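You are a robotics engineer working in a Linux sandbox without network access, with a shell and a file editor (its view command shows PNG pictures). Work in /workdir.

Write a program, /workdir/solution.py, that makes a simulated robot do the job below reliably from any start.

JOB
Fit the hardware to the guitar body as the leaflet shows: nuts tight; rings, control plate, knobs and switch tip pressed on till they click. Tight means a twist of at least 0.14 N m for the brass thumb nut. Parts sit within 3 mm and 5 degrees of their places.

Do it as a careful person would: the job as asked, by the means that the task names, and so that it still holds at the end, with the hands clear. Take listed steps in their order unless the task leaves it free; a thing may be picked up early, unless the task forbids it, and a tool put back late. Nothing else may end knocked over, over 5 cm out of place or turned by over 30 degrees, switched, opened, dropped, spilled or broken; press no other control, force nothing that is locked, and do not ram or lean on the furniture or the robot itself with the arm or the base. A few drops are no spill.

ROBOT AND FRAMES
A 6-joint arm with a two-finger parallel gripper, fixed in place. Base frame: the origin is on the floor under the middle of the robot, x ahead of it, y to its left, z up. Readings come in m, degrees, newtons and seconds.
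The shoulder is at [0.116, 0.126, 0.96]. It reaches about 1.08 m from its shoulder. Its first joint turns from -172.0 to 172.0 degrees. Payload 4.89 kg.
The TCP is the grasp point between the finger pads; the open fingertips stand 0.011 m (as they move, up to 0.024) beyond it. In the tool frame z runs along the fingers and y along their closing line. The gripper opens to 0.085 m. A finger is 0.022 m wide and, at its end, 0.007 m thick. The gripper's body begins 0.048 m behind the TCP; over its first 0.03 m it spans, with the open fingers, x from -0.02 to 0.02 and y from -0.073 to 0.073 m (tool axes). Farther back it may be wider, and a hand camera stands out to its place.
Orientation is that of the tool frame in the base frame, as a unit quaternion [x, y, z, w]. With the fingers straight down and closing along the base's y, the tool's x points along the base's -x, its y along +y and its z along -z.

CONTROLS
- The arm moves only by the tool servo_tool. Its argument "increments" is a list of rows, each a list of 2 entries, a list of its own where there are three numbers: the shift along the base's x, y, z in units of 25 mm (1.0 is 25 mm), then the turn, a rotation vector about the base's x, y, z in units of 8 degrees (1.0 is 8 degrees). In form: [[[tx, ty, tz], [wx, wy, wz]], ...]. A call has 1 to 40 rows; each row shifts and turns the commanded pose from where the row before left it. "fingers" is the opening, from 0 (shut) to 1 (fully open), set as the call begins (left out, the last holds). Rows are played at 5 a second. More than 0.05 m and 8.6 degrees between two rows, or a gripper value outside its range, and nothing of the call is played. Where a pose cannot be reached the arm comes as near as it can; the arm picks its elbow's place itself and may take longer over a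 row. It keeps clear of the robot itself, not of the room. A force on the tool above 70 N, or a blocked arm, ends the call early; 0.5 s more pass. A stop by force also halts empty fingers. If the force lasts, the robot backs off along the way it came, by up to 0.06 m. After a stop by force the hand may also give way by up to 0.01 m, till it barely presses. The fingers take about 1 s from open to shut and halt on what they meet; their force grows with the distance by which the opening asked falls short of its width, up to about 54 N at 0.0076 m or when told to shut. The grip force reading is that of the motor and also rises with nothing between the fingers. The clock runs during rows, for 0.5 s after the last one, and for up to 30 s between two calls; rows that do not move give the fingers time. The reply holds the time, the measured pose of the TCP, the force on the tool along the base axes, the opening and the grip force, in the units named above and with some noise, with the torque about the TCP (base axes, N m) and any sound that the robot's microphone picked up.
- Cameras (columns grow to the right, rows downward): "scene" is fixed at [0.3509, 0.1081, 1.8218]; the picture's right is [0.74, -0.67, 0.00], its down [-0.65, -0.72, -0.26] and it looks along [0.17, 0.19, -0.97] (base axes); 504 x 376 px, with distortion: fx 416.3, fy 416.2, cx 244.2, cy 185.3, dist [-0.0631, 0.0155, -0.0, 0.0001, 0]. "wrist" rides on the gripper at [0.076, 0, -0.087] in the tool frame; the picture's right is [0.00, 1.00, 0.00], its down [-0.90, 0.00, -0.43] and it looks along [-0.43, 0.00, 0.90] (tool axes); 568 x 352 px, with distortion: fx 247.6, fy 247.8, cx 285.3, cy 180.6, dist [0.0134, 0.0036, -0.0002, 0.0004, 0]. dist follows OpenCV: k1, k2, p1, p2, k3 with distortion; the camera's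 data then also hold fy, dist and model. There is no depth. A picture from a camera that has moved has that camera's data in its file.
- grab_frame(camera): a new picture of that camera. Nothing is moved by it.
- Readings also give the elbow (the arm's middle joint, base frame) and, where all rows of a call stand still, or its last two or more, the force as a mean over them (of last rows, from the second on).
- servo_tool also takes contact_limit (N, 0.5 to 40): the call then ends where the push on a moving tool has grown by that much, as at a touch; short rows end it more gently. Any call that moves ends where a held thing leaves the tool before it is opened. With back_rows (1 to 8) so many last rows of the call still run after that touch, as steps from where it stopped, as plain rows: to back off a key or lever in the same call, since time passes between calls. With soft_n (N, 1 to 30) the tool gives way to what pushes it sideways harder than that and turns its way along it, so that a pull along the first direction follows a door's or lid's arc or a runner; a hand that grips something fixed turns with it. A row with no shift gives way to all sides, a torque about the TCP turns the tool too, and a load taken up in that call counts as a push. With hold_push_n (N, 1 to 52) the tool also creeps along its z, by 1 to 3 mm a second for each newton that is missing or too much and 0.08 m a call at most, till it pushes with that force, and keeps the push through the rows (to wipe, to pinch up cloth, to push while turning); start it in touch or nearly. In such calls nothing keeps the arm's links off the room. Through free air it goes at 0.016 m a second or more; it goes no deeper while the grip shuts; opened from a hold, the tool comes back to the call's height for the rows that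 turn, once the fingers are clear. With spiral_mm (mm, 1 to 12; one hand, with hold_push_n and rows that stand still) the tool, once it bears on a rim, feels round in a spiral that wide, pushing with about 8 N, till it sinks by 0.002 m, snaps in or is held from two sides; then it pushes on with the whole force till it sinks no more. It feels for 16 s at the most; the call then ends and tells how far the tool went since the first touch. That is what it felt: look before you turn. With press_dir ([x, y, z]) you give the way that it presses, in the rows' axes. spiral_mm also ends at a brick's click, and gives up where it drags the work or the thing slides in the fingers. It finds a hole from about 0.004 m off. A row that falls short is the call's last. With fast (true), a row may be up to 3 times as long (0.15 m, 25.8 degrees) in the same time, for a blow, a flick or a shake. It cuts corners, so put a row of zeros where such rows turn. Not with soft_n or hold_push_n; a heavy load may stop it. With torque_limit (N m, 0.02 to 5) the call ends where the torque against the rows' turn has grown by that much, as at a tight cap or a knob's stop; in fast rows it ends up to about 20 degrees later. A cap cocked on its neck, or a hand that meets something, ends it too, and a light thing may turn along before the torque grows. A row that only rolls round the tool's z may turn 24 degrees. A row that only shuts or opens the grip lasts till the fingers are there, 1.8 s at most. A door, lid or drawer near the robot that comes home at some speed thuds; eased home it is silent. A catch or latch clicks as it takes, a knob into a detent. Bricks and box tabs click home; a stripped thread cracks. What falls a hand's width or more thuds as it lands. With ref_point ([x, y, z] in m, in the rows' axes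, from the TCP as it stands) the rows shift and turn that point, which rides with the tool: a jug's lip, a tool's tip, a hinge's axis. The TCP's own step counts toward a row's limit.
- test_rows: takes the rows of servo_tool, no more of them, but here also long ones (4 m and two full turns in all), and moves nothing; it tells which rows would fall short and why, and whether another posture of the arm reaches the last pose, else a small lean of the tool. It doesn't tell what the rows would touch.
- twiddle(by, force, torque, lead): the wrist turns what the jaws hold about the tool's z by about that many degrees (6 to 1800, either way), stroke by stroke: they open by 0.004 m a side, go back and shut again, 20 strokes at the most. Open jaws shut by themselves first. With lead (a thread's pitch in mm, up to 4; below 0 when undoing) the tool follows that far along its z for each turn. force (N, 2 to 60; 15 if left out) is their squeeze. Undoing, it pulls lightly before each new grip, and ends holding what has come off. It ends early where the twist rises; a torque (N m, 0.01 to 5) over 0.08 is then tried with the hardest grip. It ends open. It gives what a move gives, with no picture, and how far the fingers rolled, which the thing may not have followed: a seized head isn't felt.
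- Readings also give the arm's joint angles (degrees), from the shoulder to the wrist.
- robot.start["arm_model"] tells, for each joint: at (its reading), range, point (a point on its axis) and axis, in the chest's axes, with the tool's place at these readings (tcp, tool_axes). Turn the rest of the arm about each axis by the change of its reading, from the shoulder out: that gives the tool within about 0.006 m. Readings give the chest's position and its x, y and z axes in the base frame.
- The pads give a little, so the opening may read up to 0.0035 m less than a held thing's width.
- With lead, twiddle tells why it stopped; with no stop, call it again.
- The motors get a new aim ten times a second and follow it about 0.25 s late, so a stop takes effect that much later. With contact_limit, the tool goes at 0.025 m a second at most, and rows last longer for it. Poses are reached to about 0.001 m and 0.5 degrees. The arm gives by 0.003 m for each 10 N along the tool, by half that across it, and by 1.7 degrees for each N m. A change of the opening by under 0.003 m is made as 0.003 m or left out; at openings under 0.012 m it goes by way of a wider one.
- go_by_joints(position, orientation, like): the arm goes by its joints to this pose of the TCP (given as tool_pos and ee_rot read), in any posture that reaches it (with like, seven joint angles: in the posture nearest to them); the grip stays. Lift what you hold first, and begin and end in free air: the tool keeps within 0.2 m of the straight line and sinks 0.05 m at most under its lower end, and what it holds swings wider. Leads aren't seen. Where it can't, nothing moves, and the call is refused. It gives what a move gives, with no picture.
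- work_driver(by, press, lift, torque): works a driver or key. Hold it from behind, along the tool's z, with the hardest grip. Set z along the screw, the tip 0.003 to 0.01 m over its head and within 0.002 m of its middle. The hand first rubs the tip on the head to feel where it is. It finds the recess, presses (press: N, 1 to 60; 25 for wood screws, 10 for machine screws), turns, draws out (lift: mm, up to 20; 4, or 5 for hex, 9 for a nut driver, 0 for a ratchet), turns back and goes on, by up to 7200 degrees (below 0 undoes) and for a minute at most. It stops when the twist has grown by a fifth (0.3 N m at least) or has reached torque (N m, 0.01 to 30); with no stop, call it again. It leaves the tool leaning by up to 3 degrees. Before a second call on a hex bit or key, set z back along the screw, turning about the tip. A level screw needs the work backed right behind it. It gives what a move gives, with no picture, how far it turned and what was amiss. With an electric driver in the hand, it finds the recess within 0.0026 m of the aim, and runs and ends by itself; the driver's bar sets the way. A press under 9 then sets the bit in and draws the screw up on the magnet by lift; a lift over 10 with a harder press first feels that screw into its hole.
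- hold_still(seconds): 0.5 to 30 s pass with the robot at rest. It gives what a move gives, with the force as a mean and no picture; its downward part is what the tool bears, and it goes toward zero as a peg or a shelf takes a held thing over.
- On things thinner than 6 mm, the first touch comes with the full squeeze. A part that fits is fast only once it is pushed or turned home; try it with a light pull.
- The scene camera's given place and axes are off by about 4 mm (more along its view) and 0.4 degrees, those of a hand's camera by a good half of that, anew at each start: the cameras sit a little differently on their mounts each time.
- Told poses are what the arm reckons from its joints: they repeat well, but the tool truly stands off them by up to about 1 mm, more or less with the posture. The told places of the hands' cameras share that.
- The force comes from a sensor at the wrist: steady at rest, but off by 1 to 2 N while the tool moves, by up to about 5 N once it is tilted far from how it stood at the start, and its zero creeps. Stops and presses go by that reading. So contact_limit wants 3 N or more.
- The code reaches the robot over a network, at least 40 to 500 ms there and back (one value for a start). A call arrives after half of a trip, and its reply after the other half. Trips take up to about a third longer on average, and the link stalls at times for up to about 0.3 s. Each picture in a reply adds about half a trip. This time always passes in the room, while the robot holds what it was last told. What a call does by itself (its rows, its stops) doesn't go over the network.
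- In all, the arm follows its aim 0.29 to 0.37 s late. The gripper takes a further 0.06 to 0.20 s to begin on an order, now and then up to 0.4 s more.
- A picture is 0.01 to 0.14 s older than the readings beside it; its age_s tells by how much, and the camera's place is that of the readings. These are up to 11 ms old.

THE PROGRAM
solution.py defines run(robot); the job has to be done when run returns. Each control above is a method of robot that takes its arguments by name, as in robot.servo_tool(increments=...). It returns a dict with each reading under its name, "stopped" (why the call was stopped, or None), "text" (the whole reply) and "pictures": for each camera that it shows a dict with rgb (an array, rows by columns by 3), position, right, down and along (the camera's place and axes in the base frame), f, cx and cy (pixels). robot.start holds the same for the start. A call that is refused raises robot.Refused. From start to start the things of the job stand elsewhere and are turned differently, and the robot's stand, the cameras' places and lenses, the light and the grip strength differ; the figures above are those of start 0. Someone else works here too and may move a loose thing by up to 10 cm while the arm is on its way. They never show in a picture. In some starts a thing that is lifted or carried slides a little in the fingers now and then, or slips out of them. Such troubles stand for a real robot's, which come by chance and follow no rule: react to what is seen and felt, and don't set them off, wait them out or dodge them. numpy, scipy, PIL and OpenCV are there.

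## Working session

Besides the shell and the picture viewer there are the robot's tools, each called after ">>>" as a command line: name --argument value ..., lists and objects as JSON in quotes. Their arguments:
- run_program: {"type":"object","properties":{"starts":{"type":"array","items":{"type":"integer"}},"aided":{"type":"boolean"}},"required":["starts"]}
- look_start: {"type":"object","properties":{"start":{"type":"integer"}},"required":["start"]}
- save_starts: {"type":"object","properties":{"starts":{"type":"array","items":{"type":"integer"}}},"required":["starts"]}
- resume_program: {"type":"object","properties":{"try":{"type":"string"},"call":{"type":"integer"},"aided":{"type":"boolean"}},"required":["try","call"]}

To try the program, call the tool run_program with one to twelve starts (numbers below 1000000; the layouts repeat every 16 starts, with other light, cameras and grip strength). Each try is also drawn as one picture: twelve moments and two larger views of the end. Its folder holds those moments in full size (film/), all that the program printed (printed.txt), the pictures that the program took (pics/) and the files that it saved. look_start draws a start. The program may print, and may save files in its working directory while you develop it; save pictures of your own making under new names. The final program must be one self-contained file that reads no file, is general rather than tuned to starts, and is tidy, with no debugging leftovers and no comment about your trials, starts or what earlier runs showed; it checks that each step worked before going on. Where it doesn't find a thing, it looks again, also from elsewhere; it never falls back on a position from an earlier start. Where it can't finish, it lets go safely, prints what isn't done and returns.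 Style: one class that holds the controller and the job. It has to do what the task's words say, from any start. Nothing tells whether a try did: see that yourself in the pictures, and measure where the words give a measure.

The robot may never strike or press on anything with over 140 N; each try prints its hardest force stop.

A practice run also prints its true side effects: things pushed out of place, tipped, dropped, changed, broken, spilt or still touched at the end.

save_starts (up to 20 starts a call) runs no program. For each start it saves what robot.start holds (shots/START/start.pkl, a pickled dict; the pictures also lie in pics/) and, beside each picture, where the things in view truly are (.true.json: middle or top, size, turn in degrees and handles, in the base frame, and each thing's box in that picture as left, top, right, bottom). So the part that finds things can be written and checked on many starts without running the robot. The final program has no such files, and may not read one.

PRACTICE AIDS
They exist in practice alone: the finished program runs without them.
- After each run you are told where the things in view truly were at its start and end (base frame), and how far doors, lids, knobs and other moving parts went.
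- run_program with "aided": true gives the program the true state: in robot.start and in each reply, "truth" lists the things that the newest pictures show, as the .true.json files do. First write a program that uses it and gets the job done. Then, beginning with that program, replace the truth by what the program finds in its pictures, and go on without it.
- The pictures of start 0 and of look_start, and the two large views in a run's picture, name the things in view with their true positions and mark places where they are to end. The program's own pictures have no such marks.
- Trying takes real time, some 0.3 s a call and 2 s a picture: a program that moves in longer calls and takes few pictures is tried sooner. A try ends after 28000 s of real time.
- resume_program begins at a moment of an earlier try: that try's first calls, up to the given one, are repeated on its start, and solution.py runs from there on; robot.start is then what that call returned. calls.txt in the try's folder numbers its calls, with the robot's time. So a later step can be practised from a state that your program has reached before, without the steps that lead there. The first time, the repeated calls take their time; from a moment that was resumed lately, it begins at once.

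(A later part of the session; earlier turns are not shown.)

View /workdir/dev/a.png

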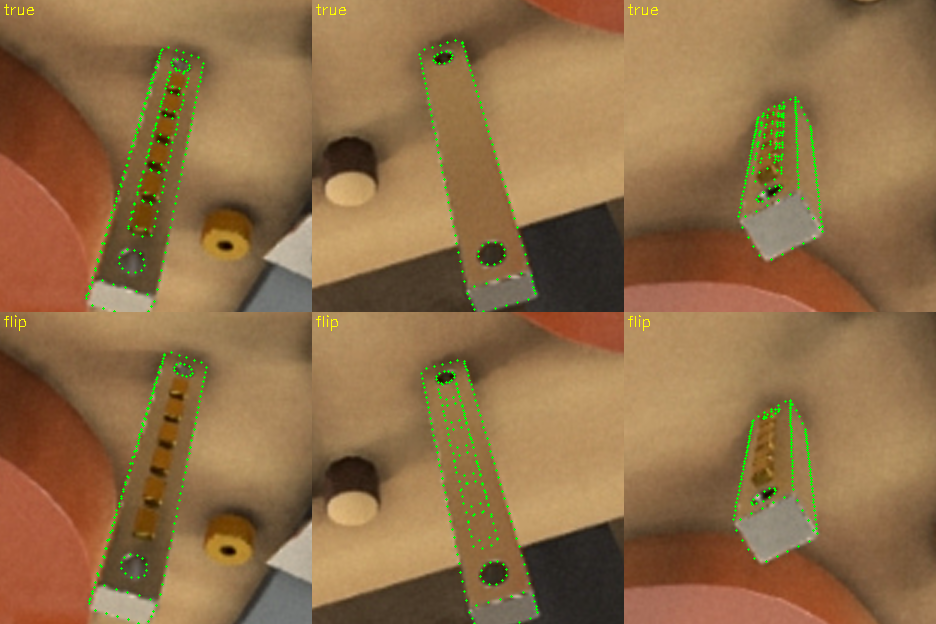

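```bash
cd /workdir && wc -l src/*.py && cat src/a_geom.py
```

```text
  440 src/a_geom.py
  267 src/b_vision.py
  290 src/c_arm.py
  276 src/d_find.py
  198 src/d_grasp.py
  264 src/d_job.py
 1735 total
"""Fit the hardware to a guitar body in the order of the leaflet.

Everything is found by fitting simple solid models to the pictures of the hand camera. Poses
are 4 x 4 matrices in metres; the models are written in millimetres, each standing on z = 0.
"""
from functools import cache
from itertools import product
from types import SimpleNamespace as Record

import cv2
import numpy as np
from scipy.interpolate import CubicSpline
from scipy.ndimage import map_coordinates, maximum_filter
from scipy.spatial.transform import Rotation

MM = 1e-3
X, Y, Z = np.eye(3)

# The tone of each paint on a level face, against that of the table, and how far it may stray.
PAINT = {name: k for k, name in enumerate("black brass cream hole maple mat paper red steel walnut".split())}
PAINTS = np.float32([(-0.17, -0.34, -1.2, 0.07, 0.08, 0.6), (0.07, 0.68, 0.0, 0.12, 0.25, 0.6),
                     (-0.13, -0.14, 0.3, 0.04, 0.06, 0.45), (-0.1, -0.15, -1.8, 0.4, 0.5, 0.8),
                     (-0.03, 0.01, 0.22, 0.04, 0.06, 0.4), (-0.25, -0.35, -0.3, 0.04, 0.06, 0.4),
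                     (-0.16, -0.27, 0.3, 0.05, 0.06, 0.5), (0.34, -0.03, -0.43, 0.13, 0.15, 0.5),
                     (-0.17, -0.27, 0.25, 0.05, 0.06, 0.5), (0.1, -0.09, -0.65, 0.07, 0.12, 0.4)])


# ---------------------------------------------------------------- geometry

def pose(axes=np.eye(3), origin=(0, 0, 0)):
    T = np.eye(4)
    T[:3, :3], T[:3, 3] = axes, origin
    return T


def shift(x=0.0, y=0.0, z=0.0):
    return pose(origin=(x, y, z))


def turn(axis, degrees, about=np.zeros(3)):
    R = cv2.Rodrigues(np.asarray(axis, float) * np.radians(degrees))[0]
    return pose(R, about - R @ about)


def nudge(step):
    return pose(cv2.Rodrigues(np.asarray(step[3:6], float))[0], step[:3])


def inverse(T):
    return pose(T[:3, :3].T, -T[:3, :3].T @ T[:3, 3])


def apply(T, points):
    return points @ T[:3, :3].T + T[:3, 3]


def length(v):
    return np.linalg.norm(v, axis=-1)


def dot(a, b):
    return (a * b).sum(-1)


def unit(v):
    return v / np.maximum(length(v), 1e-12)[..., None]


def angle(a, b):
    return np.degrees(np.arccos(np.clip(dot(unit(a), unit(b)), -1, 1)))


def align(a, b, about=np.zeros(3)):
    """The least turn that takes direction a to direction b."""
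    axis = np.cross(a, b)
    if length(axis) < 1e-9:
        axis = np.cross(a, X if abs(a[0]) < 0.9 else Y)
    return turn(unit(axis), angle(a, b), about)


def rotation_between(A, B):
    return Rotation.from_matrix(B[:3, :3] @ A[:3, :3].T).as_rotvec(degrees=True)


def heading(degrees):
    a = np.radians(degrees)
    return np.stack([np.cos(a), np.sin(a), 0 * a], -1)


def yaw_of(T):
    return np.degrees(np.arctan2(T[1, 0], T[0, 0]))


# ---------------------------------------------------------------- solid models

def block(x, y, half_x, half_y, low, high, paint=None, edges=1.0, filled=True):
    """A box. `edges` is the trust in its edges, or in its lower and its upper ones; if not filled it is only a drawing."""
    return Record(round=False, middle=np.array([x, y, (low + high) / 2]) * MM, paint=paint,
                  half=np.array([half_x, half_y, (high - low) / 2]) * MM, edges=np.ones(2) * edges, filled=filled)


def disc(x, y, radius, low, high, paint=None, edges=1.0, filled=True):
    solid = block(x, y, radius, radius, low, high, paint, edges, filled)
    solid.round = True
    return solid


def spaced(half, step):
    count = max(1, round(2 * half / step))
    return (np.arange(count) + 0.5) / count * 2 * half - half


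def circle(radius, step):
    count = max(8, round(2 * np.pi * radius / step))
    return heading(np.arange(count) * 360 / count)


def edge_samples(solid, step):
    """Points on the edges of a solid as rows of (point, tangent, trust)."""
    half, rows = solid.half, []
    levels = {-half[2], half[2]}
    if solid.round:
        rows = [(d * half[0] + z * Z, np.cross(Z, d)) for z in levels for d in circle(half[0], step * 0.6)]
    else:
        for along, first, second in ((0, 1, 2), (1, 0, 2), (2, 0, 1)):
            if half[along] > 0.7 * MM:
                for a, b, c in product(spaced(half[along] - 0.6 * MM, step), {-half[first], half[first]},
                                       {-half[second], half[second]}):
                    point = np.zeros(3)
                    point[[along, first, second]] = a, b, c
                    rows.append((point, np.eye(3)[along]))
    return [[*(solid.middle + p), *t, solid.edges[int(p[2] > 0)]] for p, t in rows if solid.edges[int(p[2] > 0)]]


def face_samples(solid, step, inset):
    """Points on the faces of a solid as rows of (point, normal)."""
    half, rows = solid.half, []
    inner = np.maximum(half - inset, 1e-5)
    for normal, first, second in ((2, 0, 1), (0, 1, 2), (1, 0, 2))[:1 if solid.round or not half[2] else 3]:
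        for sign, a, b in product((-1, 1), spaced(inner[first], step), spaced(inner[second], step)):
            if not solid.round or np.hypot(a, b) <= inner[0]:
                point = np.zeros(3)
                point[[normal, first, second]] = sign * half[normal], a, b
                rows.append((point, sign * np.eye(3)[normal]))
    if solid.round:
        rows += [(d * half[0] + z * Z, d) for d in circle(half[0], step) for z in spaced(inner[2], step)]
    return np.array([[*(solid.middle + p), *n] for p, n in rows])


def bulk(solids):
    """Solids packed into arrays, for distances and lines of sight."""
    return Record(middle=np.array([s.middle for s in solids]), half=np.array([s.half for s in solids]),
                  round=np.array([s.round for s in solids]), slabs=[])


def distance(body, points):
    """Signed distance from points to a bulk, in its own frame."""
    away = np.abs(points[:, None] - body.middle)
    over = away - body.half
    if body.round.any():
        over[:, body.round, 0] = np.hypot(away[:, body.round, 0], away[:, body.round, 1]) - body.half[body.round, 0]
        over[:, body.round, 1] = -1.0
    gap = (length(np.maximum(over, 0)) + np.minimum(over.max(2), 0)).min(1)
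    for outline, top in body.slabs:
        over = np.stack([outline(points), points[:, 2] - top], 1)
        gap = np.minimum(gap, length(np.maximum(over, 0)) + np.minimum(over.max(1), 0))
    return gap


def hidden(body, eye, points, grow):
    """Which points the bulk, grown by a margin, hides from the eye."""
    half = body.half + grow
    ray = (points - eye)[:, None] + 1e-12
    start = eye - body.middle
    first, second = (-half - start) / ray, (half - start) / ray
    enter, leave = np.minimum(first, second), np.maximum(first, second)
    if body.round.any():
        flat, start = ray[..., :2], start[body.round, :2]
        a, b = (flat ** 2).sum(2), (flat * start).sum(2)
        square = b * b - a * ((start ** 2).sum(1) - half[body.round, 0] ** 2)
        root = np.sqrt(np.maximum(square, 0))
        enter[:, body.round, 0] = np.where(square > 0, (-b - root) / a, np.inf)
        leave[:, body.round, 0] = (-b + root) / a
    enter, leave = np.maximum(enter.max(2), 0), np.minimum(leave.min(2), 1)
    covered = ((enter < leave) & (half > 0).all(1)).any(1)
    for outline, top in body.slabs:
        below = np.flatnonzero(points[:, 2] < top - MM)
        covered[below] |= outline(eye + ray[below, 0] * (top - eye[2]) / ray[below, 0, 2:]) < grow
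    return covered


def model(solids, step=2.5 * MM):
    """What the eye and the hand need to know of a thing that is made of these solids."""
    filled = [s for s in solids if s.filled]
    shape = bulk(filled)
    edges = np.array([row for s in solids for row in edge_samples(s, step)])
    shape.edges = edges[distance(shape, edges[:, :3]) > -0.2 * MM]
    shape.posts = [s for s in solids if s.round and s.edges.any() and s.half[2] > 3 * MM]
    faces, shape.paints = [], []
    for solid in (s for s in solids if s.paint):
        rows = face_samples(solid, step * 1.3, 1.2 * MM)
        others = [s for s in solids if s is not solid and (s.filled or s.paint and solid.filled)]
        if others:
            keep = distance(bulk(others), rows[:, :3] + rows[:, 3:] * 0.1 * MM) > (MM if solid.filled else 0)
            rows = rows[keep]
        faces += list(rows)
        shape.paints += [PAINT[solid.paint]] * len(rows)
    shape.faces, shape.paints = np.array(faces), np.array(shape.paints, int)
    shape.skin = np.vstack([skin(s, 2 * step) for s in filled])
    shape.low, shape.high = shape.skin.min(0), shape.skin.max(0)
    shape.centre = (shape.low + shape.high) / 2
    shape.radius = length(shape.high - shape.centre)
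    return shape


def skin(solid, step):
    """Points all over a solid, its corners included."""
    if solid.round:
        levels = np.linspace(-1, 1, int(2 * solid.half[2] / step) + 2) * solid.half[2]
        points = [d * solid.half[0] + z * Z for d in circle(solid.half[0], step * 0.6) for z in levels]
        return solid.middle + np.array(points + [-solid.half[2] * Z, solid.half[2] * Z])
    grid = np.array(list(product(*(np.linspace(-1, 1, int(2 * h / step) + 2) for h in solid.half))))
    return solid.middle + grid[np.abs(grid).max(1) > 0.999] * solid.half


def hole(x, y, radius, z):
    return disc(x, y, radius, z, z, "hole", filled=False)


def part_model(solids, grips, rests, spins, step=2.5 * MM):
    """A part. `grips` are the (axis, box) across which it can be pinched, `rests` its directions
    that can point up, the usual ones first, and `spins` its turns about z that change nothing."""
    shape = model(solids, step)
    shape.grips, shape.rests, shape.spins, shape.is_round = grips, unit(np.array(rests)), spins, len(spins) > 2
    shape.ups = np.array([turn(Z, spin)[:3, :3] @ up for up in shape.rests for spin in spins])
    shape.doubts = np.repeat([0.0, 0.02, 0.05, 0.05, 0.05][:len(rests)], len(spins))
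    return shape


def pickup_model(wood):
    return part_model([block(0, 0, 18, 35, 0, 24, wood, 0.7), block(0, 0, 17, 34, 24, 25.5, wood, 0)]
                      + [block(x, 0, 1.5, 28, 25.8, 25.8, "steel", filled=False) for x in (-8, 8)],
                      [(axis, block(0, 0, 18, 35, 0, 24)) for axis in (X, Y)], (Z, X, Y, -Z), HALF_TURNS)


def guitar_model():
    """The body; its top is z = 0, x runs to the neck and the controls lie on the side of -y."""
    rim = np.array([
        (161.8, -28.2), (157.7, -50.0), (152.4, -69.5), (141.4, -87.9), (120.6, -96.5), (90.5, -99.4),
        (70.5, -96.8), (50.5, -93.1), (30.8, -97.8), (11.0, -109.9), (-18.8, -124.8), (-49.3, -132.0),
        (-79.5, -135.8), (-109.7, -131.6), (-140.2, -119.1), (-164.3, -95.9), (-175.2, -64.7),
        (-177.6, -30.0), (-173.8, 5.0), (-166.6, 39.8), (-156.5, 71.5), (-139.4, 99.9), (-109.4, 121.8),
        (-74.5, 132.6), (-39.0, 126.7), (-8.9, 114.4), (21.4, 101.5), (50.5, 90.0), (80.5, 95.1),
        (110.5, 103.0), (140.5, 106.9), (163.1, 99.6), (177.8, 75.5), (173.4, 49.8), (168.1, 27.2)]) * MM
    run = np.r_[0, np.cumsum(length(np.diff(rim, axis=0)))]
    curve, along = CubicSpline(run, rim), np.linspace(0, run[-1], 160)
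    cavities = np.array([(-10, 0, 18.6, 35.7), (63.8, 0, 18.5, 35.7), (-66.1, -96, 46.7, 10.8), (134, 0, 27, 28.1)])
    posts = [solid for side in (-1, 1) for solid in (
        disc(-62, 37 * side, 7.85, 0, 4), disc(-62, 37 * side, 2.25, 4, 18, edges=0),
        disc(-110, 41 * side, 6.9, 0, 2), disc(-110, 41 * side, 3, 2, 25, edges=0))]
    shape = model([block(*cavity, 0, 0, filled=False) for cavity in cavities] + posts, 3.5 * MM)
    edges = shape.edges
    on_post = distance(shape, edges[:, :3]) < MM
    edges = edges[(edges[:, 0] < 160 * MM) & ~(on_post & (edges[:, 2] < MM))]
    flat = np.zeros((len(along), 1))
    shape.rim = np.hstack([curve(along), flat])
    shape.edges = np.vstack([edges, np.hstack([shape.rim, unit(curve(along, 1)), flat, flat + 0.6])])
    shape.centre, shape.radius = np.zeros(3), 0.2
    shape.low, shape.high = shape.rim.min(0) - Z, shape.rim.max(0) + shape.high[2] * Z

    inside = np.zeros((600, 600), np.uint8)
    cv2.fillPoly(inside, [np.round(shape.rim[:, :2] / MM + 300).astype(np.int32)], 1)
    field = (cv2.distanceTransform(1 - inside, cv2.DIST_L2, 5) - cv2.distanceTransform(inside, cv2.DIST_L2, 5)) * MM

    def outline(points):
        return map_coordinates(field, points[:, 1::-1].T / MM + 300, order=1, mode="nearest")

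    def top_face(points):
        beside = (abs(points[:, None, :2] - cavities[:, :2] * MM) - cavities[:, 2:] * MM).max(2).min(1)
        return np.maximum(outline(points), -beside)

    shape.outline, shape.slabs = outline, [(top_face, 0.0), (outline, -CAVITY_DEPTH)]
    faces = face_samples(block(0, 0, 180, 140, -1, 0), 0.02, 0)
    shape.faces = faces[(faces[:, 5] > 0) & (top_face(faces) < -6 * MM)]
    shape.paints = np.full(len(shape.faces), PAINT["red"])
    return shape


def finger_reach(opening):
    """How far the fingertips stand beyond the TCP; they swing forward as they shut."""
    return np.sqrt(0.0575 ** 2 - (opening / 2 - 0.0057) ** 2) - 0.033


def hand_solids(opening, swell=0.0):
    """The pads first, then the rest of the fingers and the gripper's body, in the tool frame."""
    gap, tip = opening / 2 / MM, finger_reach(opening) / MM
    layers = ((11 + swell, 0, 7.2 + swell, 37.5, 0), (8, 0, 13, 38, 17), (13.5, 2, 22, 52, 36))
    fingers = [block(0, side * (gap + (inner + outer) / 2), half, (outer - inner) / 2, tip - back, tip - front)
               for half, inner, outer, back, front in layers for side in (-1, 1)]
    links = [block(0, side * (gap + 16), 19.5, 16, tip - 75, tip - 46) for side in (-1, 1)]
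    return fingers + links + [block(0, 0, 20, max(gap + 32, 64), -100, -50), disc(0, 0, 52, -170, -78)]


@cache
def hand_skin(millimetres):
    """Points all over the hand at an opening, and the room that each of them needs."""
    solids = hand_solids(millimetres * MM, 1.0)
    skins = [skin(solid, (5 if k < 2 else 12) * MM) for k, solid in enumerate(solids)]
    margins = [np.full(len(points), (0.4, 1.0, 3.0)[min(k // 2, 2)] * MM) for k, points in enumerate(skins)]
    return np.vstack(skins), np.concatenate(margins)


ATTITUDES = np.array([turn(heading(towards), lean) @ turn(Z, spin) @ turn(Y, 180) for spin in range(0, 360, 15)
                      for lean, towards in [(0, 0), *product((10, 20, 30, 40), range(0, 360, 30))]])
GUITAR_HEIGHT = 40 * MM
CAVITY_DEPTH = 12 * MM
MAT_HEIGHT = 9 * MM
MAT_OFFSET = 0.31
FLOORS = (0.0, MAT_HEIGHT, GUITAR_HEIGHT - CAVITY_DEPTH, GUITAR_HEIGHT)
GUITAR = guitar_model()
MAT = model([block(0, 0, 80, 130, 0, 9, "mat")], 9 * MM)
LEAFLET = model([block(0, 161, 210, 161, -3, 0, "paper")], 15 * MM)
LEAFLET_FOOT = model([block(0, 96, 212, 98, 0, 20)], 0.1)
LEAFLET_LEAN = turn(X, 55)
HALF_TURNS, ANY_TURN = (0, 180), range(0, 360, 15)
SHAPES = {
    "walnut pickup": pickup_model("walnut"),
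    "maple pickup": pickup_model("maple"),
    "ring": part_model([block(x, 0, 2.5, 44, 0, 8.8, "cream", 0) for x in (-21.5, 21.5)]
                       + [block(0, y, 19, 4, 0, 8.8, "cream", 0) for y in (-40, 40)]
                       + [block(0, 0, 24, 44, 0, 8.8, filled=False), block(0, 0, 19, 36, 0, 8.8, filled=False)],
                       [(X, block(0, 0, 24, 44, 0, 8.8))] + [(Y, block(0, y, 19, 4, 0, 8.8)) for y in (-40, 40)],
                       (Z,), HALF_TURNS),
    "control plate": part_model([block(0, 0, 14.8, 54, 11, 13, "steel"), block(0, 0, 10, 46, 0, 11, edges=0),
                                 disc(0, 36, 5.7, 13, 14.2, "black"), disc(0, 36, 2, 14.2, 30, "black", 0.5)]
                                + [solid for y in (-36, 0) for solid in (
                                    disc(0, y, 5.5, 13, 15, edges=0), disc(0, y, 3, 15, 28, edges=0.3))],
                                [(X, block(0, 0, 14.8, 54, 9.5, 13))],
                                [Z] + [(side * x, 0, z) for x, z in ((79, -62), (92, 40)) for side in (-1, 1)], (0,)),
    "tailpiece": part_model([block(0, 0, 8.9, 51.9, 0, 12, "black")]
                            + [hole(0, y, 3.55, z) for y in (-41, 41) for z in (0, 12)],
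                            [(axis, block(0, 0, 8.9, 51.9, 0, 12)) for axis in (X, Z)], (Z, X, Y), HALF_TURNS),
    "bridge": part_model([block(0, 0, 7, 43.8, 0, 11, "steel")]
                         + [block(0, (k - 2.5) * 10.4, 2.8, 3.8, 11, 14, "brass", 0.4) for k in range(6)]
                         + [hole(0, y, 2.95, z) for y in (-37, 37) for z in (0, 11)],
                         [(X, block(0, 0, 7, 43.8, 0, 11)), (Z, block(0, 0, 2.8, 30, 0, 14))],
                         (Z, X, Y, -Z), HALF_TURNS),
    "nut": part_model([disc(0, 0, 5.2, 0, 2.7, edges=0.7), disc(0, 0, 9.3, 2.7, 13.2, "brass"),
                       *(disc(0, 0, 3.1, z, z, filled=False) for z in (0, 13.2))],
                      [(Y, block(0, 0, 0, 9.55, 3, 13)), (Z, block(0, 0, 4, 4, 0, 13))],
                      (Z, X, -Z), ANY_TURN, 2 * MM),
    "knob": part_model([disc(0, 0, 9, 0, 8, "walnut", (0.7, 0)), disc(0, 0, 8.5, 8, 16, "walnut", (0, 1)),
                        disc(0, 0, 8.5, 16, 16, "maple", 0, False), hole(0, 0, 3.1, 0)],
                       [(Y, block(0, 0, 0, 9.1, 0, 16)), (Z, block(0, 0, 7, 7, 0, 16))],
                       (Z, X, -Z), ANY_TURN, 2 * MM),
    "switch tip": part_model([disc(0, 0, 6.1, 0, 17.4, "cream"), disc(0, 0, 4.8, 17.4, 18.5, "cream", 0.5),
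                              hole(0, 0, 2, 0)],
                             [(Y, block(0, 0, 0, 6.1, 0, 17.4)), (Z, block(0, 0, 3.5, 3.5, 0, 18.5))],
                             (X, Z, -Z), ANY_TURN, 1.5 * MM),
}


def resting(shape, up):
    """The pose of a shape that lies on z = 0 over the origin, with its direction `up` pointing up."""
    T = align(up, Z) @ shift(*-shape.centre)
    return shift(z=-apply(T, shape.skin)[:, 2].min()) @ T


def levelled(shape, T):
    """The pose turned about its centre till the shape lies in the nearest of its rests."""
    up = shape.ups[np.argmax(shape.ups @ T[2, :3])]
    if shape.is_round and abs(up[2]) < 0.5:
        up = unit(T[2, :3] * [1, 1, 0])
    return align(T[:3, :3] @ up, Z, apply(T, shape.centre)) @ T


def is_level(shape, T):
    return length(apply(levelled(shape, T), shape.skin) - apply(T, shape.skin)).max() < 1.5 * MM


def ranked(trials):
    """Trials, each a tuple that begins with a score, the best first."""
    return sorted(trials, key=lambda trial: -trial[0])


def best_of(trials):
    return ranked([*trials, (-1.0, None)])[0]


def grasp_table(shape):
    """Every way to pinch a part: tool poses in its frame, with widths, costs and families of like attitude."""
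    poses, rows = [], []
    for across, box in shape.grips:
        inward, width = X if across[2] else -Z, 2 * box.half @ across
        frame = pose(np.stack([np.cross(across, inward), across, inward], 1), box.middle)
        half = abs(box.half @ frame[:3, :3])
        patch = np.array([(a, 0, b) for a in spaced(half[0], 2 * MM) for b in spaced(half[2], MM)])
        most = min(1.0, 0.022 / max(half) / 2) * len(patch)
        for pitch in (0,) if shape.is_round and across[2] else range(0, 360, 5):
            local = patch @ turn(Y, pitch)[:3, :3]
            tips = np.array(list(product(np.arange(-4, 5) * max(2.5 * MM, max(half) / 6), [0],
                                         local[:, 2].min() + np.arange(1.0, 34 + max(half) / MM) * MM)))
            inside = tips[:, None] - local
            inside = np.minimum(0.011 - abs(inside[..., 0]), 0.018 - abs(inside[..., 2] - 0.018))
            hold = np.clip(inside / (3 * MM), 0, 1)
            firm = hold.sum(1) > 0.012 * most
            hold, tips, depths = hold[firm], tips[firm], inside[firm].max(1)
            lever = length(apply(frame, hold @ patch / hold.sum(1)[:, None]) - shape.centre)
            costs = 400 * lever + 100 * abs(tips[:, 0]) + 60 * width - 12 * np.log(np.minimum(hold.sum(1) / most, 0.8))
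            for flip in (0, 180):
                tools = np.tile(turn(Z, flip), (len(tips), 1, 1))
                tools[:, :3, 3] = tips - finger_reach(width) * Z
                poses.append(frame @ turn(Y, pitch) @ tools)
                rows += [(width, depth, cost, len(poses)) for depth, cost in zip(depths, costs)]
    widths, depths, costs, families = np.transpose(rows)
    return Record(poses=np.concatenate(poses), widths=widths, depths=depths, costs=costs, families=families)


def regrasps(shape, up):
    """How many pinches it takes to bring a part upright that rests with its direction `up` pointing up."""
    if abs(up[2]) > 0.7:
        return 0 if up[2] > 0 else 2
    return 1 if shape.is_round or any(abs(across @ up) + across[2] < 0.5 for across, _ in shape.grips) else 2


def slot(name, x, y, entry, rest, seat, yaw=0, press=None):
    """A part's place on the guitar. Its underside engages at the height `entry`, comes to lie at `rest`
    and ends at `seat`; `press` is the (height on the part, opening) for fingertips that press it home."""
    return Record(name=name, pose=shift(x * MM, y * MM) @ turn(Z, yaw), entry=entry * MM, rest=rest * MM,
                  seat=seat * MM, press=press and np.array(press) * MM, part=None, done=False)


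SLOTS = [slot("walnut pickup", -10, 0, 0, -12, -12), slot("maple pickup", 63.8, 0, 0, -12, -12),
         *(slot("ring", x, 0, 13.5, 2, 0, press=(8.8, 41)) for x in (-10, 63.8)),
         slot("tailpiece", -110, 0, 25, 2, 2), slot("bridge", -62, 0, 18, 4, 4),
         *(slot("nut", -110, y, 25, 19.8, 14) for y in (-41, 41)),
         slot("control plate", -66.1, -96, 0, -6, -11, -90, press=(13, 16)),
         slot("switch tip", -30.1, -96, 19, 10.5, 5, press=(18.7, 0)),
         *(slot("knob", x, -96, 16.5, 6.7, 5, press=(16, 0)) for x in (-102.1, -66.1))]
PLATE = [slot.name for slot in SLOTS].index("control plate")
```

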